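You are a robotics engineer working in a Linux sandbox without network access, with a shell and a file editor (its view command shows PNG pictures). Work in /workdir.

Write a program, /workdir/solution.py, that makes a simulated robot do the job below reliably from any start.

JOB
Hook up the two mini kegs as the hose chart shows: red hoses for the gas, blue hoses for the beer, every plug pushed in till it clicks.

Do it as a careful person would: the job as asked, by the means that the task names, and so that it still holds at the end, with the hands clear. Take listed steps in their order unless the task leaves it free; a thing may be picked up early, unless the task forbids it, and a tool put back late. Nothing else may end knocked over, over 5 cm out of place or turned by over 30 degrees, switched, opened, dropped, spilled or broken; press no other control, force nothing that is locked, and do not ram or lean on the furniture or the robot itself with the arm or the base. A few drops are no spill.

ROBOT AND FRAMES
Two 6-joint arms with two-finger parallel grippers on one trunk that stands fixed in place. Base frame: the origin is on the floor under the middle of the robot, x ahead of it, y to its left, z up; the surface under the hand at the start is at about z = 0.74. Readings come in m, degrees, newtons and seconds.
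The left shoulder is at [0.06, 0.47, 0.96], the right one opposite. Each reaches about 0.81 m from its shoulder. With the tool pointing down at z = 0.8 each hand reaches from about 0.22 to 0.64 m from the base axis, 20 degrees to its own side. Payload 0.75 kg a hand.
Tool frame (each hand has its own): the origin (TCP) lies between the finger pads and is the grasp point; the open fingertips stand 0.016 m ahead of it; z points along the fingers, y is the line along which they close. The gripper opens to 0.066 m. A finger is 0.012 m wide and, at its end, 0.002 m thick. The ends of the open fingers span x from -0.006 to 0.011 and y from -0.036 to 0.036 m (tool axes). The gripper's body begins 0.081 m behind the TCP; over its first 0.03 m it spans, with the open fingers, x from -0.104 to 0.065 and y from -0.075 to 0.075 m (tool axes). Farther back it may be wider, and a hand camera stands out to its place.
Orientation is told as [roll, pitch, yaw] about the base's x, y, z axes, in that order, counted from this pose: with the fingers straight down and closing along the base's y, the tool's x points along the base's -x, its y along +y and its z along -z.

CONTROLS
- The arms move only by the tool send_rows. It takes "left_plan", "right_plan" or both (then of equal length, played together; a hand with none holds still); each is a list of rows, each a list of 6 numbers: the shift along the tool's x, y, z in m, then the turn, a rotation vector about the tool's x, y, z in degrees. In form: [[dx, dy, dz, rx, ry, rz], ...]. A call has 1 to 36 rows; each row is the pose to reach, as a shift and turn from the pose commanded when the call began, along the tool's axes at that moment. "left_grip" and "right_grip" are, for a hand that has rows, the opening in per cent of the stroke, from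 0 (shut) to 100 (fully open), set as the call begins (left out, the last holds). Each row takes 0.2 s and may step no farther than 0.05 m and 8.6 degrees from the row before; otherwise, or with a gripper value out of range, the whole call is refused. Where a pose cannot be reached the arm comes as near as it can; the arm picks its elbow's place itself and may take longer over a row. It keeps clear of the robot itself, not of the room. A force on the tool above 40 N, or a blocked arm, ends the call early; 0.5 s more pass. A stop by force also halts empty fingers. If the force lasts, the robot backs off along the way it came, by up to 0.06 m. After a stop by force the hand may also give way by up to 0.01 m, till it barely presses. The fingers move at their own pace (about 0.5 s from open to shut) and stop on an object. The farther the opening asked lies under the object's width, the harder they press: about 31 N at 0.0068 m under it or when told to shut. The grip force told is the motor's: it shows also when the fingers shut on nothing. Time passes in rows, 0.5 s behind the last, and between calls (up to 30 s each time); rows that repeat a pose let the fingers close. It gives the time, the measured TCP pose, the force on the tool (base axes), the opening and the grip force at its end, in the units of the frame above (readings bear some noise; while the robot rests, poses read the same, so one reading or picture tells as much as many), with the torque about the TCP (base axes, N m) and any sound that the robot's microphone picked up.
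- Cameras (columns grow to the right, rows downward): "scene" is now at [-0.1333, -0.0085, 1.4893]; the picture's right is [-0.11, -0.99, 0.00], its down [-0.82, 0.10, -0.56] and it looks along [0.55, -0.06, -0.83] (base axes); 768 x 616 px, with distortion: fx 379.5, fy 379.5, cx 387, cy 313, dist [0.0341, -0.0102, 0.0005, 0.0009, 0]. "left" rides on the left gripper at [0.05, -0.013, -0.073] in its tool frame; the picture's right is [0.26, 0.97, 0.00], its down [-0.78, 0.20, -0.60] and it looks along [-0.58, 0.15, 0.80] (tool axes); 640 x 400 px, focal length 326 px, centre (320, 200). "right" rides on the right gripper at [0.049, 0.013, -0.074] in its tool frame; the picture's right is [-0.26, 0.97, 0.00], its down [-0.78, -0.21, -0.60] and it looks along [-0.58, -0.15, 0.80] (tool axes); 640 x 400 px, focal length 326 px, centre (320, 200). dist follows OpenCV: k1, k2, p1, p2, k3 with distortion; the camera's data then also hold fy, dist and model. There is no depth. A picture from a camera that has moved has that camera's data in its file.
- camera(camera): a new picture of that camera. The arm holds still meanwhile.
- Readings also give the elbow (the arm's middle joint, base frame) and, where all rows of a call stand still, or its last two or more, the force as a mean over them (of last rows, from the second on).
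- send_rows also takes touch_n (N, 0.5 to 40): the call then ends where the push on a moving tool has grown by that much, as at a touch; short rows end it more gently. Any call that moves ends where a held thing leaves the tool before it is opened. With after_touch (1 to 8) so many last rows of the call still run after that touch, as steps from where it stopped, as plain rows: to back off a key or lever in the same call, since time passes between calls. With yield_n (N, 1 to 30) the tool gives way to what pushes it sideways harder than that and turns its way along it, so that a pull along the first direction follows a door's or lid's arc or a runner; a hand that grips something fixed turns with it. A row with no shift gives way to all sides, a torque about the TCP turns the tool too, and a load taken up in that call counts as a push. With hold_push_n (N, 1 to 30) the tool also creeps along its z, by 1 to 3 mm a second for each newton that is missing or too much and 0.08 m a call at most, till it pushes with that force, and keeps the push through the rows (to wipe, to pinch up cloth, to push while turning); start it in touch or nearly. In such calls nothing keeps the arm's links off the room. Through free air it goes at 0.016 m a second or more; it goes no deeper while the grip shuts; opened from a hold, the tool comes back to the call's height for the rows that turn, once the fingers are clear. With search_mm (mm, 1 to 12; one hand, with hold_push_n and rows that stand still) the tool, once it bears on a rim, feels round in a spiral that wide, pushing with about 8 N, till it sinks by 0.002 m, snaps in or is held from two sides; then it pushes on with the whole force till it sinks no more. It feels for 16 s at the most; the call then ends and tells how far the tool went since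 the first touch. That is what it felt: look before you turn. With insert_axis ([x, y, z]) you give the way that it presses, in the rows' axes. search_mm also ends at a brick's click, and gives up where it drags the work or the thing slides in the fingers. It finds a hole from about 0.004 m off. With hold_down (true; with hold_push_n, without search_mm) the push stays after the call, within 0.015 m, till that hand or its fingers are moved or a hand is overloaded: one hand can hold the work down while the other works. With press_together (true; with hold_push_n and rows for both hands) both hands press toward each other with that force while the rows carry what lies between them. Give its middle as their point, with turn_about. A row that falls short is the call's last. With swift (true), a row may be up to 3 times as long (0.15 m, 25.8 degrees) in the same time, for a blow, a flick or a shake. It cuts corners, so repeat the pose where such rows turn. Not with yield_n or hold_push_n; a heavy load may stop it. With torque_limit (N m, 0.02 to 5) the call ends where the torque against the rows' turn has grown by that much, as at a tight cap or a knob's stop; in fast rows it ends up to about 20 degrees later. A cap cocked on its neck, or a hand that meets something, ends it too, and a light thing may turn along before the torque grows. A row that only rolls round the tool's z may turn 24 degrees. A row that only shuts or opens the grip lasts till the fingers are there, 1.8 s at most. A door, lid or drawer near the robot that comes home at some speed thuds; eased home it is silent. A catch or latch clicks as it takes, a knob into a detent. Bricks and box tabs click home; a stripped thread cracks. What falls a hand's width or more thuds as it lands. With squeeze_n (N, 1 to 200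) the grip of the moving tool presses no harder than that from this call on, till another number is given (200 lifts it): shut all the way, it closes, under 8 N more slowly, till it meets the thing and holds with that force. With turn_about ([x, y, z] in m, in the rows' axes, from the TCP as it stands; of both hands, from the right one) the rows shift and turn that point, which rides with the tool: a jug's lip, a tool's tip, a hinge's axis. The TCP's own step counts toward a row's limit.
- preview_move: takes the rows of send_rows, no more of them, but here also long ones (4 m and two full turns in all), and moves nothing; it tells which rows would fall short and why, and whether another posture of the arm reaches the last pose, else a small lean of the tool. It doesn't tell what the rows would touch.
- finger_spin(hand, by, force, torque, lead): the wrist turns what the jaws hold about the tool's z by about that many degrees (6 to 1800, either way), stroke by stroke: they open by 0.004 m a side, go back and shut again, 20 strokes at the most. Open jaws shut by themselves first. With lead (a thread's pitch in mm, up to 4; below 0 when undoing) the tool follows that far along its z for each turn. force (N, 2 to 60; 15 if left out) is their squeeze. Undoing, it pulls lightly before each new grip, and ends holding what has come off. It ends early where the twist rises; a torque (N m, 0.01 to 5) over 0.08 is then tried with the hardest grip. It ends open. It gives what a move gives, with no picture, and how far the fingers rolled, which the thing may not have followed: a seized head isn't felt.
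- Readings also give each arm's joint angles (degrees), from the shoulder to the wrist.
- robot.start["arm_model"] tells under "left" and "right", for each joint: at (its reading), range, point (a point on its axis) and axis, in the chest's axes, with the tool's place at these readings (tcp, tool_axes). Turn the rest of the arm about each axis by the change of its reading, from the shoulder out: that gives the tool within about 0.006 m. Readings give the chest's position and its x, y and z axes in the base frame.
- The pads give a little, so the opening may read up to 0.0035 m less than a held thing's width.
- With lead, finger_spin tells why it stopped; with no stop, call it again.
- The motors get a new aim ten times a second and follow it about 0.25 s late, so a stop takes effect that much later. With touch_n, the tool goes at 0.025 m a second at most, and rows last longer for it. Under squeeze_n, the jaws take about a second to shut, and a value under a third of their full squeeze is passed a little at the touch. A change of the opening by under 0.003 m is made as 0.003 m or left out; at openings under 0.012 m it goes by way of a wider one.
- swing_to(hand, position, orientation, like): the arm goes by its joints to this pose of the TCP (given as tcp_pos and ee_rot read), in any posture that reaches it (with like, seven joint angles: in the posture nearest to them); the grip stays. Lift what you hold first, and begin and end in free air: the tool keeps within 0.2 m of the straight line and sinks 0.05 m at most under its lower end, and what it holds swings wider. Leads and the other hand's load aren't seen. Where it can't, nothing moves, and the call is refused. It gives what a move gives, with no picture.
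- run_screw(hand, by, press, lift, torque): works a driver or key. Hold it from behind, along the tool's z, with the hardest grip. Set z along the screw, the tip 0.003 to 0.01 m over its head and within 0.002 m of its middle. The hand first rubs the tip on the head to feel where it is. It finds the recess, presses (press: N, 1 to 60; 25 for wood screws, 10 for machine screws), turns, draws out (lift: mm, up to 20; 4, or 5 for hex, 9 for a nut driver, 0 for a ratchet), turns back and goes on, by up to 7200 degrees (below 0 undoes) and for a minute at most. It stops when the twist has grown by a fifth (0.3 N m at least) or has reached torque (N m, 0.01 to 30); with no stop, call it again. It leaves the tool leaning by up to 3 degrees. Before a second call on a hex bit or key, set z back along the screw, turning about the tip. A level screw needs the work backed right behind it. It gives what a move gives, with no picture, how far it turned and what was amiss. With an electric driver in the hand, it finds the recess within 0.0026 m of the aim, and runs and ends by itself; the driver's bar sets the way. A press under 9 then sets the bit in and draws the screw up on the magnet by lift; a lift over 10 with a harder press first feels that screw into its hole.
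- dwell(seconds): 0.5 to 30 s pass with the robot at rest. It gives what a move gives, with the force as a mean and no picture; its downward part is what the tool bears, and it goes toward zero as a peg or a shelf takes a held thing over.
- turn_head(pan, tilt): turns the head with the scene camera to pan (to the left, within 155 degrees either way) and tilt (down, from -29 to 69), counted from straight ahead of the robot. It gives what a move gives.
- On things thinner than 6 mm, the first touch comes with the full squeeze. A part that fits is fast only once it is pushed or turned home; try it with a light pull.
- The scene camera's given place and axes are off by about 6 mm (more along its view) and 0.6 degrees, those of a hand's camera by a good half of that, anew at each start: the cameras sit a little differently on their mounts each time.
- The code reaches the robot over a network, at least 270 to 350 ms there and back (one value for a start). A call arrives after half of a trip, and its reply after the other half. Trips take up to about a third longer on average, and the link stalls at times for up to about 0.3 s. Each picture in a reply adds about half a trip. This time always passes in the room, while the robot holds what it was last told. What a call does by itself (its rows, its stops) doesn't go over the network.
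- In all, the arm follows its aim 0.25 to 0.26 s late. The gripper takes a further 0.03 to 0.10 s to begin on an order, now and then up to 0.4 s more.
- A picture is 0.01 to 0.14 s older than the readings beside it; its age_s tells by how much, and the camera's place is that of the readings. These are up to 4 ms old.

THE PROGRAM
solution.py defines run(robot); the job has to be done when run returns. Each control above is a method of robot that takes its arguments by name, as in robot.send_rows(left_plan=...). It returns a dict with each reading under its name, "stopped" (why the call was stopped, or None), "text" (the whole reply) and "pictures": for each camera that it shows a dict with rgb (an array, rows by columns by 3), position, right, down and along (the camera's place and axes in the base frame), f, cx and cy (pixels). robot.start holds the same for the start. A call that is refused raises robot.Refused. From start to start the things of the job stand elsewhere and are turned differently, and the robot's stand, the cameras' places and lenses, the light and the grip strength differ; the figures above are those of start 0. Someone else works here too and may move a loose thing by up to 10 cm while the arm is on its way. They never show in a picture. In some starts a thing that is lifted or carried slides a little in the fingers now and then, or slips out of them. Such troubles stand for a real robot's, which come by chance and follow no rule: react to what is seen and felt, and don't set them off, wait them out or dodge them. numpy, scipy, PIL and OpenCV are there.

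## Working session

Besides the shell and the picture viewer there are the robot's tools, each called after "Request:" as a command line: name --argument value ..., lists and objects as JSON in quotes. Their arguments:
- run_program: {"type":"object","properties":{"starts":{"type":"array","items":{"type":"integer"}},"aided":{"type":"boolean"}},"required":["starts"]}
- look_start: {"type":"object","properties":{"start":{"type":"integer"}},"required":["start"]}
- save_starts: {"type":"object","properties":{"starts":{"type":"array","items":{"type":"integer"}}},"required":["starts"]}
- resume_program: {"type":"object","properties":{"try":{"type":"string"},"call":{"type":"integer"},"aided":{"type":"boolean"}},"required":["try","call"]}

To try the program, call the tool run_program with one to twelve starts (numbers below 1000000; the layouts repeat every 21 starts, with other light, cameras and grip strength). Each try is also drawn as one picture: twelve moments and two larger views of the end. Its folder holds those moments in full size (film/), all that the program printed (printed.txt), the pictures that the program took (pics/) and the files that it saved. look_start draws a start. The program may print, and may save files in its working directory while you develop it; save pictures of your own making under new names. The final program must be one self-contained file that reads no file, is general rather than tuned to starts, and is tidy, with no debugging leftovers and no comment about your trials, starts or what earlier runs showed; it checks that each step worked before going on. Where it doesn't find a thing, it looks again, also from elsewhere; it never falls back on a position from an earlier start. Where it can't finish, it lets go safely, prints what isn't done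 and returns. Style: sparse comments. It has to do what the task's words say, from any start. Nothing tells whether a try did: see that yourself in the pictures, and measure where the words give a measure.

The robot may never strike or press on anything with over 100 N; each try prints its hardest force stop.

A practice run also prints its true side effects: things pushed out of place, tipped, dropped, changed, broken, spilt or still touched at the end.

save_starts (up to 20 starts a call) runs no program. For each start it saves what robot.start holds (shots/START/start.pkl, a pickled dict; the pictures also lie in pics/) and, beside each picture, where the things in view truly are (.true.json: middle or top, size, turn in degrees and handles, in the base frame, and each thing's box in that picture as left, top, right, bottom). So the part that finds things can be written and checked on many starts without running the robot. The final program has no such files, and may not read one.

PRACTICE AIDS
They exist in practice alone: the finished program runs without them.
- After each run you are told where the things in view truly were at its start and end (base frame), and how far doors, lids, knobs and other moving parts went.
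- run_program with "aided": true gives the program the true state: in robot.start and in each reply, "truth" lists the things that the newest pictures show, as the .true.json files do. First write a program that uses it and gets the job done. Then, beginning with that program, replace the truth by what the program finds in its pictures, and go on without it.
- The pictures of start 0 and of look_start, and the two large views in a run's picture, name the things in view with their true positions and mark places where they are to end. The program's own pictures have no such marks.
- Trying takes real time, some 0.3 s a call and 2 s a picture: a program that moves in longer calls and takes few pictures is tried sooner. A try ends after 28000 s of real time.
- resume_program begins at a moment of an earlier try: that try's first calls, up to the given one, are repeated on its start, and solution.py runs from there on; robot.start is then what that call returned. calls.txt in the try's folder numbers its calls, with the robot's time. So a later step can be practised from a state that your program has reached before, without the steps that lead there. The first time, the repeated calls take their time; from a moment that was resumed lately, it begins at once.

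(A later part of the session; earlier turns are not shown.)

```bash
cd /workdir/dev; ls -la; cat p_base.py p_view.py
```

```text
total 144
drwxr-xr-x 2 agent agent  4096 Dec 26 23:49 .
drwxr-xr-x 8 agent agent  4096 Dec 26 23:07 ..
-rw-r--r-- 1 agent agent  1060 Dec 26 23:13 an1.py
-rw-r--r-- 1 agent agent  1099 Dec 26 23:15 an2.py
-rw-r--r-- 1 agent agent  1289 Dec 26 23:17 an3.py
-rw-r--r-- 1 agent agent  3506 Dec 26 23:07 core0.py
-rw-r--r-- 1 agent agent  3304 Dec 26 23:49 d_job.py
-rw-r--r-- 1 agent agent   957 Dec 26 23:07 e1.py
-rw-r--r-- 1 agent agent  2068 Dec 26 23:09 e2.py
-rw-r--r-- 1 agent agent  1512 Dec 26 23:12 e3.py
-rw-r--r-- 1 agent agent  1245 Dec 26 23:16 e4.py
-rw-r--r-- 1 agent agent   625 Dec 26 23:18 e5.py
-rw-r--r-- 1 agent agent  1601 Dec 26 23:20 e6.py
-rw-r--r-- 1 agent agent  3834 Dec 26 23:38 e7.py
-rw-r--r-- 1 agent agent   653 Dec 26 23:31 e8.py
-rw-r--r-- 1 agent agent  3698 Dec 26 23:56 e9.py
-rw-r--r-- 1 agent agent  7959 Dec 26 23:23 fits.pkl
-rw-r--r-- 1 agent agent  1059 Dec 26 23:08 geo.py
-rw-r--r-- 1 agent agent   757 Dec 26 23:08 mont.py
-rw-r--r-- 1 agent agent  6326 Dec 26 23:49 p_arm.py
-rw-r--r-- 1 agent agent   936 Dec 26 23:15 p_base.py
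-rw-r--r-- 1 agent agent 13592 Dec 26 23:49 p_view.py
-rw-r--r-- 1 agent agent  1416 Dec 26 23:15 t1.py
-rw-r--r-- 1 agent agent  1126 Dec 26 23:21 t2.py
-rw-r--r-- 1 agent agent  1167 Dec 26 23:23 t3.py
-rw-r--r-- 1 agent agent  1265 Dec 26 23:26 t4.py
-rw-r--r-- 1 agent agent  1113 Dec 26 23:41 t5.py
-rw-r--r-- 1 agent agent  1173 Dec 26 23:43 t6.py
-rw-r--r-- 1 agent agent  2756 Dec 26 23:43 t7.py
-rw-r--r-- 1 agent agent  1137 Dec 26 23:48 t8.py
-rw-r--r-- 1 agent agent   756 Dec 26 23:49 t9.py
"""Hooks up two mini kegs: three red gas hoses and two blue beer hoses, as on the hose chart."""
import itertools

import cv2
import numpy as np
from scipy import ndimage, sparse
from scipy.sparse.csgraph import dijkstra
from scipy.spatial.transform import Rotation

UP = np.array([0.0, 0.0, 1.0])
TOOL_DOWN = np.diag([-1.0, 1.0, -1.0])
BENCH = 0.74


def norm(v):
    return np.linalg.norm(v, axis=-1)


def unit(v):
    v = np.asarray(v, float)
    return v / np.maximum(norm(v), 1e-12)[..., None]


def rot(vector):
    return cv2.Rodrigues(np.asarray(vector, float))[0]


def rotvec(R):
    return Rotation.from_matrix(R).as_rotvec()


def angle(a, b):
    return np.degrees(np.arccos(np.clip(np.sum(unit(a) * unit(b), -1), -1, 1)))


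def turn_onto(a, b):
    return rot(unit(np.cross(a, b)) * np.radians(angle(a, b)))


def across(d):
    a = unit(np.cross(d, UP if abs(d[2]) < 0.9 else [1.0, 0, 0]))
    return a, np.cross(d, a)


# ---------------------------------------------------------------- pictures

class View:
    """A picture with its camera, and maps of how red and how blue each pixel is."""

    def __init__(self, pic):
        self.rgb = np.asarray(pic['rgb'], np.float32)
        self.pos = np.array(pic['position'], float)
        self.R = Rotation.from_matrix(np.column_stack([pic['right'], pic['down'], pic['along']])).as_matrix()
        self.f = float(pic['f'])
        self.K = np.array([[self.f, 0, pic['cx']], [0, pic.get('fy', self.f), pic['cy']], [0, 0, 1.0]])
        self.K[:2, 2] -= 0.5
        self.dist = np.array(pic.get('dist', np.zeros(5)), float)
        self.smooth = cv2.GaussianBlur(self.rgb, (0, 0), 0.7)
        self.colour = {colour: tint(self.smooth, colour) for colour in ('red', 'blue')}

    def project(self, points):
        c = (np.asarray(points, float) - self.pos) @ self.R
        z = np.maximum(c[..., 2], 1e-3)
        x, y = c[..., 0] / z, c[..., 1] / z
        if self.dist.any():
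            k1, k2, p1, p2, k3 = self.dist[:5]
            r2 = np.minimum(x * x + y * y, 3.0)
            g = 1 + r2 * (k1 + r2 * (k2 + r2 * k3))
            x, y = (x * g + 2 * p1 * x * y + p2 * (r2 + 2 * x * x), y * g + 2 * p2 * x * y + p1 * (r2 + 2 * y * y))
        return np.stack([self.K[0, 0] * x + self.K[0, 2], self.K[1, 1] * y + self.K[1, 2]], -1)

    def rays(self, uv):
        uv = np.asarray(uv, float)
        n = cv2.undistortPoints(uv.reshape(-1, 1, 2), self.K, self.dist).reshape(uv.shape)
        return unit(np.concatenate([n, np.ones(n.shape[:-1] + (1,))], -1) @ self.R.T)

    def at_height(self, uv, z):
        d = self.rays(uv)
        return self.pos + d * ((z - self.pos[2]) / d[..., 2])[..., None]

    def depth(self, points):
        return (np.asarray(points) - self.pos) @ self.R[:, 2]

    def shows(self, uv, margin=0):
        h, w = self.rgb.shape[:2]
        return ((uv >= margin) & (uv <= np.array([w, h]) - 1 - margin)).all(-1)


def tint(rgb, colour):
    """How surely pixels have the hoses' red or blue, from 0 to 1."""
    r, g, b = rgb[..., 0], rgb[..., 1], rgb[..., 2]
    if colour == 'red':
        strength = (r - g - 1.2 * np.abs(g - b)) / (r + g + 20)
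    else:
        strength = np.minimum(b - r, 2.2 * (b - g)) / (b + r + 20)
    return np.clip((strength - 0.08) / 0.24, 0, 1)


def sample(image, uv):
    flat = np.asarray(uv, np.float32).reshape(-1, 2)
    parts = [cv2.remap(image, flat[None, i:i + 30000], None, cv2.INTER_LINEAR, borderMode=cv2.BORDER_REPLICATE)[0]
             for i in range(0, len(flat), 30000)]
    return np.concatenate(parts).reshape(uv.shape[:-1] + image.shape[2:])


def edge_profiles(view, colour, uv, normal, coloured, reach):
    """How clear an edge is (0 to 1) at each half pixel along each normal, and where exactly it lies."""
    t = np.arange(-reach - 2.5, reach + 2.51, 0.5)
    line = uv[:, None] + t[None, :, None] * normal[:, None]
    tangent = (normal[:, ::-1] * [1, -1])[:, None]
    rgb = sum(sample(view.smooth, line + k * tangent) for k in (-1, 0, 1)) / 3
    i = np.arange(5, len(t) - 5)
    slope = norm(rgb[:, 2:] - rgb[:, :-2])
    before, here, after = slope[:, i - 2], slope[:, i - 1], slope[:, i]
    peak = (here >= before) & (here > after)
    place = t[i] + 0.25 * (after - before) / np.where(peak, 2 * here - before - after + 1e-6, np.inf)
    clear = 1 - np.exp(-(here / (3 + 0.04 * norm(rgb[:, i]))) ** 2)
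    s = tint(rgb, colour)
    drop = (s[:, i - 5] + s[:, i - 3] - s[:, i + 3] - s[:, i + 5]) / 2
    clear = clear * np.where(coloured[:, None], np.clip(2 * drop, 0, 1), 1)
    return place, clear * peak * view.shows(line[:, i], 1)


def fit_outline(view, colour, outline, centre, axis, sd_axis, reach, prior=None):
    """Moves a model with a centre and an axis till its outline lies on the picture's edges."""
    prior = axis if prior is None else prior
    stiff = np.r_[np.full(3, 1 / 0.01), np.full(2, 1 / np.radians(sd_axis)), 1 / 0.1] ** 2
    swell = score = 0.0
    for reach in (reach, reach, max(2, reach // 2), 2, 2):
        if view.depth(centre) < 0.04:
            return centre, axis, 0.0
        points, tangents, outward, coloured = outline(view, centre, axis)
        uv = view.project(points)
        normal = unit(view.project(points + 1e-5 * tangents) - uv)[:, ::-1] * [1, -1]
        normal *= np.sign(np.sum(normal * (view.project(points + 1e-5 * outward) - uv), 1))[:, None]
        place, clear = edge_profiles(view, colour, uv, normal, coloured, reach)
        a, b = across(axis)
        arm = points - centre
        moves = [np.broadcast_to(e, arm.shape) for e in np.eye(3)] + [np.cross(a, arm), np.cross(b, arm)]
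        J = [np.sum((view.project(points + 1e-5 * m) - uv) * normal, 1) / 1e-5 for m in moves]
        J = np.column_stack(J + [coloured])
        back = np.cross(axis, prior)
        pull = stiff * np.r_[0, 0, 0, back @ a, back @ b, -swell]
        place = place - swell * coloured[:, None]
        x = np.zeros(6)
        for share in (1, 0.7, 0.5, 0.35, 0.25, 0.2):
            width = share * reach
            miss = place - (J @ x)[:, None]
            near = clear * np.exp(-0.5 * (miss / width) ** 2)
            near *= np.where(coloured, 1, min(1, 0.8 / width))[:, None] / (near.sum(1, keepdims=True) + 0.2) / width
            x = np.linalg.solve(J.T @ (J * near.sum(1)[:, None]) + np.diag(stiff), J.T @ (near * place).sum(1) + pull)
        centre, axis, swell = centre + x[:3], rot(x[3] * a + x[4] * b) @ axis, swell + x[5]
        match = (clear * np.exp(-0.5 * (miss / 0.7) ** 2)).max(1)
        score = match.mean() * min(1, 2 * match[coloured].mean())
    DEBUG.update(points=points, miss=miss[np.arange(len(miss)), near.argmax(1)], match=match, J=J, normal=normal, swell=swell)
    return centre, axis, float(score)


DEBUG = {}
# A plug's profile: (place along the axis from the middle of its coloured body towards the tip, radius).
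PROFILE = 0.001 * np.array([(28, 0), (28, 2.6), (27, 3.75), (14.5, 3.75), (14.5, 7.9), (13, 9), (7, 9), (3.5, 8.4),
                            (0, 8.4), (-3.5, 9), (-11.85, 9), (-14.8, 5.9), (-20.8, 5), (-20.8, 0)])
BODY = (np.arange(13) >= 3) & (np.arange(13) <= 10)
RIMS = np.array([1, 2, 3, 4, 5, 10, 11, 12])
SIDES = {2: 9, 5: 6, 7: 2, 9: 7, 10: 3, 11: 4}
TIP = PROFILE[0, 0]
RING_RADII = 0.011, 0.0055


def plug_outline(view, centre, axis, held=False):
    """Visible points on a plug's outline and colour borders, with tangents and outward directions."""
    eye = view.pos - centre
    e1 = unit(eye - (eye @ axis) * axis)
    frame = np.array([axis, e1, np.cross(axis, e1)])
    eye = frame @ eye
    run = unit(np.diff(PROFILE, axis=0))
    normals = run[:, ::-1] * [1, -1]

    def spun(flat, phi):
        return np.stack([flat[..., 0] + 0 * phi, flat[..., 1] * np.cos(phi), flat[..., 1] * np.sin(phi)], -1)

    rim = np.concatenate([np.full(int(PROFILE[k, 1] * 4400), k) for k in RIMS])
    phi = np.concatenate([(np.arange(n) + 0.5) * 2 * np.pi / n for n in np.bincount(rim)[RIMS]])
    points = spun(PROFILE[rim], phi)
    first, second = [np.sum(spun(normals[k], phi) * (eye - points), 1) > 0 for k in (rim - 1, rim)]
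    border = BODY[rim - 1] != BODY[rim]
    keep = np.where(border, first & second, first != second) | (first & second & (rim == 4))
    forward = np.where(border, BODY[rim], second)
    coloured = (BODY[rim] | border) & ~((rim <= 5) & (eye[0] > PROFILE[4, 0]))
    parts = [[v[keep] for v in (points, spun(np.array([0, 1.0]), phi + np.pi / 2),
                                spun(np.where(forward[:, None], -run[rim], run[rim - 1]), phi), coloured, rim)]]
    face = np.repeat(list(SIDES), list(SIDES.values()))
    share = np.concatenate([(np.arange(n) + 0.5) / n for n in SIDES.values()])[:, None]
    flat = PROFILE[face] * (1 - share) + PROFILE[face + 1] * share
    cos = (np.sum(normals[face] * flat, 1) - normals[face, 0] * eye[0]) / (normals[face, 1] * max(eye[1], 1e-4))
    keep = (np.abs(cos) < 0.98) & ~(held & BODY[face] & (flat[:, 0] > -0.005))
    for sign in (1, -1):
        phi = sign * np.arccos(np.clip(cos, -1, 1))
        parts.append([v[keep] for v in (spun(flat, phi), spun(run[face], phi), spun(normals[face], phi), BODY[face], 100+face)])
    points, tangents, outward, coloured, ids = [np.concatenate(v) for v in zip(*parts)]
    sight = points[:, None] + unit(eye - points)[:, None] * np.arange(0.001, 0.04, 0.0015)[:, None]
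    inside = np.interp(-sight[..., 0], -PROFILE[:, 0], PROFILE[:, 1]) - 0.0003 > norm(sight[..., 1:])
    seen = ~inside.any(1)
    DEBUG.update(ids=ids[seen], frame=frame, local=points[seen])
    return centre + points[seen] @ frame, tangents[seen] @ frame, outward[seen] @ frame, coloured[seen]


def held_outline(view, centre, axis):
    return plug_outline(view, centre, axis, held=True)


def fit_held(view, colour, centre, axis, hinge, wide):
    """The plug between the fingers, which may have pivoted about their closing line."""
    ray = unit(centre - view.pos)
    starts = itertools.product((0, -0.15, 0.15, -0.35, 0.35)[:5 if wide else 3], (0, -0.003, 0.003))
    return max((fit_outline(view, colour, held_outline, centre + ray * far, rot(hinge * turn) @ axis, 15,
                            6 if wide else 3, axis) for turn, far in starts), key=lambda fit: fit[2])


def ring_outline(view, centre, axis):
    a, b = across(axis)
    phi = np.r_[np.arange(64) / 64, np.arange(24) / 24][:, None] * 2 * np.pi
    out = np.cos(phi) * a + np.sin(phi) * b
    radius, sign = np.repeat([RING_RADII, (1, -1)], (64, 24), 1)[..., None]
    return centre + radius * out, np.cross(axis, out), sign * out, np.ones(len(out), bool)


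def grid_points(view, centre, radius, step, depths):
    """Places round a guess: across the line of sight on a grid, along it at shares of the distance."""
    ray = centre - view.pos
    a, b = across(unit(ray))
    t = np.arange(-radius, radius + 1e-9, step)
    u, v = [w.ravel() for w in np.meshgrid(t, t)]
    near = np.hypot(u, v) <= radius
    plane = ray + u[near, None] * a + v[near, None] * b
    return view.pos + np.concatenate([plane * share for share in depths])


def best_apart(view, places, scores, count, least, apart):
    """Indices of the best-scoring places that lie apart in the picture."""
    uv, scores, found = view.project(places), scores.copy(), []
    while len(found) < count and scores.max() > least:
        found.append(scores.argmax())
        scores[norm(uv - uv[found[-1]]) < apart * view.f / view.depth(places[found[-1]])] = -9
    return found


def template_score(view, colour, places, parts):
    """Weighted sum over parts (weight, offsets) of the colour found at each place plus the offsets."""
    uv = view.project(places)
    middle = places.mean(0)
    scale = (view.depth(middle) / view.depth(places))[:, None, None]
    total = 0
    for weight, offsets in parts:
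        shift = view.project(middle + offsets) - view.project(middle)
        total = total + weight * sample(view.colour[colour], uv[:, None] + scale * shift).mean(1)
    return total * view.shows(uv)


def find_rings(view, colour, guess, axis, radius):
    """Socket rings near a guess, as (centre, axis, score)."""
    a, b = across(axis)
    phi = np.arange(16)[:, None] * np.pi / 8
    circle = np.cos(phi) * a + np.sin(phi) * b
    parts = [(1, 0.0083 * circle), (-0.8, 0.0135 * circle), (-0.5, 0.0025 * circle[::4])]
    spread = min(0.3, radius / norm(guess - view.pos))
    places = grid_points(view, guess, radius, 0.001, 1 + spread * np.linspace(-1, 1, 5))
    scores = template_score(view, colour, places, parts)
    return [fit_outline(view, colour, ring_outline, places[i], axis, 4, 4)
            for i in best_apart(view, places, scores, 4, 0.25, 0.008)]


def plug_template(ray, axis):
    side = unit(np.cross(axis, ray))
    along = np.cross(ray, side)
    sin, cos = axis @ along, abs(axis @ ray)
    half = 0.0135 * sin + 0.0075 * cos

    def at(s, t):
        return np.array([a * along + b * side for a in s for b in t])

    return [(1, at(np.linspace(-0.7, 0.7, 4) * half, (-0.0062, 0.0062))),
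            (-0.7, at(np.linspace(-0.7, 0.7, 3) * half, (-0.0115, 0.0115))),
            (-0.3, at((half + 0.004,), (-0.006, 0, 0.006))),
            (-0.3, at((-0.0175 * sin - 0.005 * cos,), (-0.003, 0.003))),
            (0.2, at((-0.026 * sin - 0.005 * cos, -0.032 * sin - 0.005 * cos), (0,)))]


def find_plugs(view, colour, guess, axis, radius, sd_axis):
    """Plugs near a guess, as (centre, axis, score). The axis points to the tip."""
    ray = unit(guess - view.pos)
    spread = min(0.3, radius / norm(guess - view.pos))
    places = grid_points(view, guess, radius, 0.002, 1 + spread * np.linspace(-1, 1, 5))
    places = places[sample(cv2.blur(view.colour[colour], (9, 9)), view.project(places)) > 0.3]
    if not len(places):
        return []
    turns = np.radians(np.arange(-min(2 * sd_axis, 165), min(2 * sd_axis, 180) + 1, 15))
    axes = [rot(ray * t) @ axis for t in turns - turns[np.abs(turns).argmin()]]
    scores = np.array([template_score(view, colour, places, plug_template(ray, a)) for a in axes])
    found = []
    for i in best_apart(view, places, scores.max(0), 3, 0.45, 0.012):
        a = axes[scores[:, i].argmax()]
        reach = max(3, int(0.0028 * view.f / view.depth(places[i])))
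        tips = (0,) if sd_axis < 12 else (0, -0.45, 0.45)
        found.append(max((fit_outline(view, colour, plug_outline, places[i], rot(unit(np.cross(a, ray)) * t) @ a,
                                      sd_axis, reach) for t in tips), key=lambda fit: fit[2]))
    return found
```

```bash
cd /workdir/dev; cat p_arm.py d_job.py e9.py; cat e7.py
```

```text
# ---------------------------------------------------------------- arms

JOINTS = [0, 1, 3, 4, 5, 6]
STIFFNESS = np.array([160.0, 220.0, 370.0, 35.0, 105.0, 12.0])


def between(a, b, step, degrees):
    """Even steps from one pose to another."""
    shift, turn = b[0] - a[0], rotvec(b[1] @ a[1].T)
    n = int(max(norm(shift) / step, np.degrees(norm(turn)) / degrees)) + 1
    return [(a[0] + shift * t, rot(turn * t) @ a[1]) for t in np.arange(1, n + 1) / n]


class Arm:
    """Kinematics and motion of one arm. It keeps track of the pose that was last commanded."""

    def __init__(self, job, side):
        self.job, self.side = job, side
        start = job.robot.start
        model = start['arm_model'][side]
        at = np.radians(model['at'])[JOINTS]
        self.range = np.radians(model['range'])[JOINTS]
        points = np.array(model['point'])[JOINTS] + start['chest position']
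        axes = unit(model['axis'])[JOINTS]
        tcp = np.array(model['tcp']) + start['chest position']
        self.shoulder = points[1]
        upper, fore = points[2] - points[1], points[4] - points[2]
        self.lengths = norm(upper), norm(fore), norm(tcp - points[4])
        out = unit((points[4] - points[1]) * [1, 1, 0])
        side_axis = np.cross(UP, out)
        self.signs = np.sign([axes[0] @ UP, axes[1] @ side_axis, axes[2] @ side_axis, axes[3] @ fore,
                              axes[4] @ side_axis, axes[5] @ (tcp - points[4])])
        self.zero = np.zeros(6)
        self.zero = at - self.joints_for(tcp, Rotation.from_matrix(np.transpose(model['tool_axes'])).as_matrix())
        self.aim = None

    def chain(self, q):
        """Joint places, joint axes and the tool's pose."""
        a = (q - self.zero) * self.signs
        X, Y = np.eye(3)[:2]
        base = rot(UP * a[0])
        upper = base @ rot(Y * a[1])
        fore = upper @ rot(Y * a[2])
        roll = fore @ rot(X * a[3])
        hand = roll @ rot(Y * a[4]) @ rot(X * a[5])
        elbow = self.shoulder + upper[:, 0] * self.lengths[0]
        wrist = elbow + fore[:, 0] * self.lengths[1]
        places = np.array([self.shoulder, self.shoulder, elbow, wrist, wrist, wrist])
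        axes = np.array([UP, base[:, 1], base[:, 1], fore[:, 0], roll[:, 1], hand[:, 0]]) * self.signs[:, None]
        return places, axes, wrist + hand[:, 0] * self.lengths[2], hand[:, ::-1] * [-1, 1, 1]

    def pose_for(self, q):
        return self.chain(q)[2:]

    def joints_for(self, p, R):
        """The elbow-up, wrist-down solution, or None out of reach."""
        l1, l2, l3 = self.lengths
        w = p - R[:, 2] * l3 - self.shoulder
        d = norm(w)
        if not 0.1 < d < l1 + l2:
            return None
        yaw = np.arctan2(w[1], w[0])
        lift = -np.arctan2(w[2], np.hypot(w[0], w[1])) - np.arccos((l1 * l1 + d * d - l2 * l2) / (2 * l1 * d))
        bend = np.pi - np.arccos((l1 * l1 + l2 * l2 - d * d) / (2 * l1 * l2))
        M = (rot(UP * yaw) @ rot([0, lift + bend, 0])).T @ (R * [-1, 1, 1])[:, ::-1]
        wrist = np.arctan2(M[1, 0], -M[2, 0]), np.arccos(np.clip(M[0, 0], -1, 1)), np.arctan2(M[0, 1], M[0, 2])
        return np.r_[yaw, lift, bend, wrist] * self.signs + self.zero

    def jacobian(self, q):
        places, axes, p, _ = self.chain(q)
        return np.cross(axes, p - places).T

    def reading(self, name):
        return self.job.state[f'{self.side}_{name}']

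    @property
    def pose(self):
        turn = Rotation.from_euler('xyz', self.reading('ee_rot'), degrees=True).as_matrix()
        return np.array(self.reading('tcp_pos'), float), turn @ TOOL_DOWN

    @property
    def q(self):
        q = self.joints_for(*self.pose)
        return np.radians(self.reading('joint angles'))[JOINTS] if q is None else q

    def slack(self, q):
        """Middle and half width of the band in which a joint's aim can move while friction holds the joint."""
        reach = norm((self.pose_for(q)[0] - self.shoulder)[:2])
        middle = np.array([0, -2.6 * reach, -0.35, 0, 0, 0]) * self.signs
        return np.radians(middle), np.radians([0.17, 0.25 + 1.5 * reach, 0.42, 0.22, 0.3, 0.22])

    def swing(self, p, R):
        orientation = Rotation.from_matrix(R @ TOOL_DOWN).as_euler('xyz', degrees=True)
        self.job.call('swing_to', hand=self.side, position=list(p), orientation=list(orientation))
        self.aim = np.array(p, float), R

    def send(self, poses, grip=None, **options):
        """Runs through commanded poses; returns why it was stopped, if it was."""
        poses = [pose for a, b in zip([self.aim] + poses, poses) for pose in between(a, b, 0.048, 8.3)]
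        for i in range(0, len(poses), 36):
            p0, R0 = self.aim
            rows = [[*R0.T @ (p - p0), *np.degrees(rotvec(R0.T @ R))] for p, R in poses[i:i + 36]]
            options[f'{self.side}_plan'] = rows
            if grip is not None:
                options[f'{self.side}_grip'] = grip
            reply = self.job.call('send_rows', **options)
            self.aim = poses[i:i + 36][-1]
            if reply['stopped']:
                self.aim = self.pose
                return reply['stopped']
        return None

    def drive(self, q, step=0.03, rest=2, **options):
        """Takes the joints' aim to q in a straight line."""
        q0 = self.joints_for(*self.aim)
        p, R = self.pose_for(q)
        n = int(max(norm(p - self.aim[0]) / step, np.degrees(norm(rotvec(self.aim[1].T @ R))) / 6)) + 1
        poses = [self.pose_for(q0 + (q - q0) * (i + 1) / n) for i in range(n)]
        return self.send(poses + poses[-1:] * rest, **options)

    def trace(self, poses, rest=2, **options):
        """Short, exact moves: each joint's aim is led past the friction that holds the joint back."""
        q = self.q
        lead, aims = self.joints_for(*self.aim) - q, []
        for pose in poses:
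            goal = self.joints_for(*pose)
            middle, half = self.slack(goal)
            share = np.clip(np.abs(goal - q) / np.radians(0.06), 0, 1)
            lead = lead + share * (middle + half * np.sign(goal - q) - lead)
            aims.append(self.pose_for(goal + lead))
            q = goal
        return self.send(aims + aims[-1:] * rest, **options)

    def nudge(self, p, R, step=0.02, **options):
        return self.trace(between(self.pose, (p, R), step, 4), **options)
import pickle,time
np.set_printoptions(precision=4, suppress=True, linewidth=200)
def pick_rot(az, tilt):
    d = np.array([np.cos(az), np.sin(az), 0])
    z = -UP * np.cos(tilt) + d * np.sin(tilt); x = d * np.cos(tilt) + UP * np.sin(tilt)
    return np.column_stack([x, np.cross(z, x), z])
def fwd_rot(az, a): return pick_rot(az + np.pi, -a)
class J:
    def __init__(s, robot):
        s.robot=robot; s.state=robot.start; s.log=[]; s.n=0
        s.L=Arm(s,'left'); s.R=Arm(s,'right')
    def call(s,name,**kw):
        s.state=getattr(s.robot,name)(**kw); return s.state
    def look(s,c,tag):
        r=s.robot.camera(camera=c); r=dict(r); r['state']=dict(s.state)
        pickle.dump(r,open(f'{tag}_{c}.pkl','wb')); cv2.imwrite(f'{tag}_{c}.png', r['pictures'][c]['rgb'][:, :, ::-1])
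        s.truth=r.get('truth'); return View(r['pictures'][c])
    def show(s,a,tag='',p=None):
        print(tag,s.state['clock'],'p',a.pose[0],'err',None if p is None else ((a.pose[0]-p)*1000).round(1),'lead',np.degrees(a.joints_for(*a.aim)-a.q).round(2),'F',a.reading('wrist_force'),a.reading('grip_width'),s.state['stopped'],s.state.get('sound',''))
def best(fs): return max(fs,key=lambda f:f[2]) if fs else None
def near(j,c,r=0.04): return [(t['centre'],t['tilt']) for t in j.truth or [] if 'plug' in t['name'] and norm(np.array(t['centre'])-c)<r]
def dpick(j,A,colour,c,d,tag):
    R=pick_rot(np.arctan2(d[1],d[0]),np.radians(36))
    A.swing(c+[0,0,0.13],R); A.nudge(c+[0,0,0.05],R,grip=55)
    c,d,s=best(find_plugs(j.look(A.side,tag+'a'),colour,c,d,0.025,15))
    R=pick_rot(np.arctan2(d[1],d[0]),np.radians(36)); off=R@[0.002,0,0.007]
    A.nudge(c-off+[0,0,0.018],R)
    c,d,s=best(find_plugs(j.look(A.side,tag+'b'),colour,c,d,0.01,10))
    A.nudge(c-off,R,step=0.008)
    A.send([A.aim]*4,grip=0)
    A.nudge(A.pose[0]+[0,0,0.08],R)
    p,R=A.pose; c,d,s=fit_held(j.look(A.side,tag+'c'),colour,p+off,d,R[:,1],True)
    return (c-p)@R,d@R
def dinsert(j,A,colour,ct,dt,sock,az,tag):
    n=UP; R=fwd_rot(az,1.0); R=turn_onto(R@dt,-n)@R; fw=np.array([np.cos(az),np.sin(az),0])
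    A.swing(sock-0.06*fw+0.09*UP,R)
    for i,(back,h) in enumerate(((0.03,0.02),(0,0.012),(0,0.006),(0,0.003))):
        R=turn_onto(R@dt,-n)@R; p=sock-back*fw+h*n-R@(ct+TIP*dt)
        A.nudge(p,R); j.show(A,'hover',p)
        v=j.look(A.side,tag+str(i)); p,R1=A.pose
        c,d,s=fit_outline(v,colour,plug_outline,p+R1@ct,R1@dt,4,5); ct,dt=(c-p)@R1,d@R1
        f=best(find_rings(v,colour,sock,n,0.03 if i==0 else 0.008))
        if f and f[2]>0.5: sock,n=f[:2]
        print('  held',ct,dt,round(s,2),'ring',f,'tip-ring',(c+TIP*d-sock)*1000,near(j,c))
    p=sock-R@(ct+TIP*dt)
    A.nudge(p-0.001*n,R,step=0.003); j.show(A,'touch',p)
    for F in (3,6,10,14,18,22,26):
        q=A.q; pp=p+n*((A.pose[0]-p)@n-0.002); g=A.joints_for(pp,R); mid,half=A.slack(g)
        A.drive(g+mid+half*np.sign(A.joints_for(pp-0.005*n,R)-g)+A.jacobian(g).T@(-F*n)/STIFFNESS,step=0.004)
        j.show(A,'push %d'%F,p); j.look(A.side,tag+'f%d'%F); print(near(j,c))
        if 'heard' in j.state: print(j.state['heard']); break
    A.nudge(*A.pose); A.send([A.aim]*3,grip=55); j.look(A.side,tag+'open'); print(near(j,c))
    A.nudge(A.pose[0]-0.07*fw+0.03*UP,R); j.look(A.side,tag+'back'); print(near(j,c))
    A.nudge(A.pose[0]-0.1*fw+0.08*UP,R)
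def go(A,p,R,**k): return A.drive(A.joints_for(np.array(p,float),R),step=0.04,**k)
def press(A,q,n,F,side=0,turns=1):
    p,R=A.pose_for(q); mid,half=A.slack(q); Jq=A.jacobian(q); dq=A.joints_for(p-0.002*n,R)-q
    base=q+dq+mid+0.5*half*np.clip(dq/np.radians(0.1),-1,1); a,b=across(n)
    th=np.arange(8*turns+1)*np.pi/4; r=side*np.clip(np.minimum(th/th[-1]*1.5,th[::-1]),0,1)
    A.send([A.pose_for(base+Jq.T@(-F*n+s*(np.cos(t)*a+np.sin(t)*b))/STIFFNESS) for t,s in zip(th,r)])
def see(j,A,colour,S,tag,rad=0.006):
    v=j.look(A.side,tag); p,R=A.pose
    c,d,s=fit_held(v,colour,p+R@S['ct'],R@S['dt'],R[:,1],True); S['ct'],S['dt']=(c-p)@R,d@R
    fs=[f for f in find_rings(v,colour,S['sock'],S['n'],rad) if f[2]>0.5 and norm(f[0]-S['sock'])<rad+0.003]
    if fs: S['sock'],S['n']=best(fs)[:2]
    return c+TIP*d-S['sock'],s,len(fs)
def pose_at(S,R,off):
    R=turn_onto(R@S['dt'],-S['n'])@R
    return S['sock']+off-R@(S['ct']+TIP*S['dt']),R
def trial(j,A,colour,S,az,tag):
    R=fwd_rot(az,1.0); fw=np.array([np.cos(az),np.sin(az),0])
    go(A,*pose_at(S,R,-0.15*fw+0.07*UP))
    A.nudge(*pose_at(S,R,-0.04*fw+0.02*UP)); see(j,A,colour,S,tag+'0',0.025)
    A.nudge(*pose_at(S,R,0.012*UP)); see(j,A,colour,S,tag+'1')
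    n=S['n']; fw=unit(fw-(fw@n)*n); lf=np.cross(n,fw); B=np.array([fw,lf,n])*1000
    for k,(a,b,wig) in enumerate([(a,b,w) for a,b in ((0,0),(1.2,0),(-1.2,0),(0,1.2),(0,-1.2),(2.2,0),(-2.2,0),(0,0)) for w in (0,)]):
        off=(a*fw+b*lf)/1000
        if k:
            A.nudge(A.pose[0]+n*(0.012-e2[2]/1000),A.pose[1],step=0.003); see(j,A,colour,S,tag+'u%d'%k)
        A.nudge(*pose_at(S,R,off+0.007*n),step=0.005); e,s,m=see(j,A,colour,S,tag+'h%d'%k);  A.nudge(*pose_at(S,R,off+0.004*n))
        p,Rr=pose_at(S,R,off); A.nudge(p+0.001*n,Rr); e1=B@(A.pose[0]+A.pose[1]@(S['ct']+TIP*S['dt'])-S['sock']); t0=j.state['clock']
        if wig: A.send([A.aim]*3,hold_push_n=6,search_mm=2,insert_axis=list(S['dt'])); A.aim=A.pose
        else:
            A.nudge(p-0.002*n,Rr); press(A,A.q,n,10,3.5,3)
        t0=j.state['clock']-t0
        sock=S['sock'].copy(),S['n'].copy(); d0=S['dt']; e2=B@(A.pose[0]+A.pose[1]@(S['ct']+TIP*S['dt'])-S['sock']); j.look(A.side,tag+'p%d'%k)
        T=[t for t in j.truth if 'plug' in t['name'] and norm(np.array(t['centre'])-p)<0.04]
        print(tag,(a,b,wig),'pre',e1.round(1),'end',e2.round(1),'IN ' if e2[2]<-5 else '-- ','Fz',A.reading('wrist_force')[2],'pitch %.1f'%np.degrees(np.arctan2(d0[2],d0[0])),round(s,2),m,[(t['centre'],t['tilt']) for t in T],round(t0))
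    if tag!='r0':
        for F in (12,18,22,26):
            press(A,A.joints_for(p+n*((A.pose[0]-p)@n),Rr),n,F,3,2); h=j.state.get('heard'); j.look(A.side,tag+'f')
            print(F,(B@(A.pose[0]-p)).round(1),A.reading('wrist_force'),h,[(t['centre'],t['tilt']) for t in j.truth if 'plug' in t['name'] and norm(np.array(t['centre'])-p)<0.04])
            if h: break
        A.drive(A.q+A.slack(A.q)[0]); A.send([A.aim]*2,grip=45); A.nudge(A.pose[0]-0.05*fw+0.02*n,A.pose[1])
    A.nudge(A.pose[0]+0.025*n,A.pose[1],step=0.003); go(A,*pose_at(S,R,-0.15*fw+0.07*UP))
def run(robot):
    j=J(robot); L,R=j.L,j.R
    R.swing([0.25,-0.45,1.1],TOOL_DOWN); L.swing([0.25,0.45,1.1],TOOL_DOWN)
    for A,col,c,socks in ((L,'red',[0.413,0.242,0.749],[([0.58,0.21,0.822],0),([0.58,0.01,0.92],-0.2)]),(R,'blue',[0.349,-0.435,0.749],[([0.56,-0.22,0.92],0)])):
        ct,dt=dpick(j,A,col,np.array(c),np.array([0,np.sign(c[1]),0.]),'p'+col)
        for k,(sock,az) in enumerate(socks):
            S=dict(ct=ct,dt=dt,sock=np.array(sock),n=UP); trial(j,A,col,S,az,col[0]+str(k)); ct,dt=S['ct'],S['dt']
        A.swing([0.3,0.4*np.sign(c[1]),0.95],TOOL_DOWN)
    print('\n'*30+' '*3000)
def go(A,p,R,**k): return A.drive(A.joints_for(np.array(p,float),R),step=0.04,**k)
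def hover(j,A,colour,ct,dt,sock,az,tag):
    n=UP; R=fwd_rot(az,1.0); R=turn_onto(R@dt,-n)@R; fw=np.array([np.cos(az),np.sin(az),0])
    go(A,sock-0.15*fw+0.10*UP,R)
    for i,(back,h) in enumerate(((0.04,0.015),(0,0.008),(0,0.004),(0,0.002))):
        R=turn_onto(R@dt,-n)@R; p=sock-back*fw+h*n-R@(ct+TIP*dt)
        A.nudge(p,R)
        v=j.look(A.side,tag+str(i)); p,R1=A.pose
        c,d,s=fit_outline(v,colour,plug_outline,p+R1@ct,R1@dt,4,5); ct,dt=(c-p)@R1,d@R1
        fs=[f for f in find_rings(v,colour,sock,n,0.025 if i==0 else 0.008) if f[2]>0.5 and norm(f[0]-sock)<0.03]
        if fs: sock,n=best(fs)[:2]
    print(tag,'held',ct,dt,round(s,2),'ring',sock,n,len(fs),'tip-ring',((c+TIP*d-sock)*1000).round(1),near(j,c))
    R=turn_onto(R@dt,-n)@R
    return sock-R@(ct+TIP*dt),R,n,ct,dt
def st(j,A,tag,p,R):
    S=j.state; h=S.get('heard'); j.look(A.side,tag); T=[t for t in j.truth if 'plug' in t['name'] and norm(np.array(t['centre'])-p)<0.04]
    print('  ',tag,((A.pose[0]-p)*1000).round(1),np.degrees(rotvec(A.pose[1]@R.T)).round(1),'F',A.reading('wrist_force'),A.reading('grip_width'),[(t['centre'],t['tilt']) for t in T],h,(S['stopped'] or '')[30:70],S['clock']); return h
def push(A,p,R,n,F,side=np.zeros(3),**k):
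    pp=p+n*((A.pose[0]-p)@n-0.002)+side; g=A.joints_for(pp,R); mid,half=A.slack(g)
    A.drive(g+mid+half*np.sign(A.joints_for(pp-0.005*n,R)-g)+A.jacobian(g).T@(-F*n)/STIFFNESS,step=0.004,**k)
def relax(A):
    q=A.q; A.drive(q+A.slack(q)[0],step=0.01)
def press(A,q,n,F,side=0,turns=1):
    p,R=A.pose_for(q); mid,half=A.slack(q); Jq=A.jacobian(q); dq=A.joints_for(p-0.002*n,R)-q
    base=q+dq+mid+0.5*half*np.clip(dq/np.radians(0.1),-1,1); a,b=across(n)
    if not side: return A.drive(base+Jq.T@(-F*n)/STIFFNESS,step=0.004)
    th=np.arange(12*turns+1)*np.pi/6; r=side*np.clip(np.minimum(th,th[::-1])/1.0,0,1)
    A.send([A.pose_for(base+Jq.T@(-F*n+s*(np.cos(t)*a+np.sin(t)*b))/STIFFNESS) for t,s in zip(th,r)])
def own(j,A,p,R,n,tag,dt,colour):
    A.send([A.aim]*3,hold_push_n=6,search_mm=3,insert_axis=list(dt)); t=j.state['clock']; st(j,A,tag+'s',p,R)
    A.aim=A.pose
    press(A,A.q,n,10); st(j,A,tag+'p',p,R)
    relax(A); A.send([A.aim]*2,grip=40); st(j,A,tag+'loose',p,R)
    p1,R1=A.pose; A.nudge(p1+0.012*n,R)
    c=p1+R1@j.ct; v=j.look(A.side,tag+'free'); c,d,s=best(find_plugs(v,colour,c,-n,0.006,4)); print('   free',(c-p1-R1@j.ct)*1000,d,s)
    top=c+0.0145*n; p2=top+0.003*n-R@[0.0125,j.ct[1],0.006]
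    A.nudge(p2,R); A.send([A.aim]*2,grip=20); st(j,A,tag+'over',p2,R)
    A.nudge(p2-0.004*n,R,step=0.002); st(j,A,tag+'on',p2,R)
    press(A,A.q,n,4); st(j,A,tag+'on2',p2,R)
    A.send([A.aim]*2,grip=0); st(j,A,tag+'shut',p2,R); q=A.q
    for F,side in ((14,0),(22,0),(22,3),(28,0),(28,4),(32,5)):
        press(A,q,n,F,side)
        if st(j,A,tag+'g%d_%d'%(F,side),p2,R): return
def leave(j,A,az,tag):
    fw=np.array([np.cos(az),np.sin(az),0]); relax(A); A.send([A.aim]*2,grip=45); p,R=A.pose
    A.nudge(p-0.06*fw+0.03*UP,R); st(j,A,tag+'back',p,R); go(A,p-0.15*fw+0.10*UP,R)
def run(robot):
    j=J(robot); L,R=j.L,j.R
    R.swing([0.25,-0.45,1.1],TOOL_DOWN); L.swing([0.25,0.45,1.1],TOOL_DOWN)
    for k,(A,col,c,sock,az) in enumerate(((L,'red',[0.413,0.242,0.749],[0.58,0.21,0.822],0),(L,'red',[0.406,0.386,0.749],[0.58,0.158,0.822],0),(R,'blue',[0.349,-0.435,0.749],[0.565,-0.24,0.92],0),(R,'blue',[0.277,-0.339,0.749],[0.575,-0.06,0.92],0.1))):
        tag='abcd'[k]
        ct,dt=dpick(j,A,col,np.array(c),np.array([0,np.sign(c[1]),0.]),'p'+tag)
        p,Rr,n,ct,dt=hover(j,A,col,ct,dt,np.array(sock),az,tag)
        j.ct=ct; own(j,A,p,Rr,n,tag,dt,col)
        leave(j,A,az,tag)
        A.swing([0.25,0.45*np.sign(c[1]),1.1],TOOL_DOWN); j.look('scene','s'+tag)
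    print('\n'*30+' '*3000)
```

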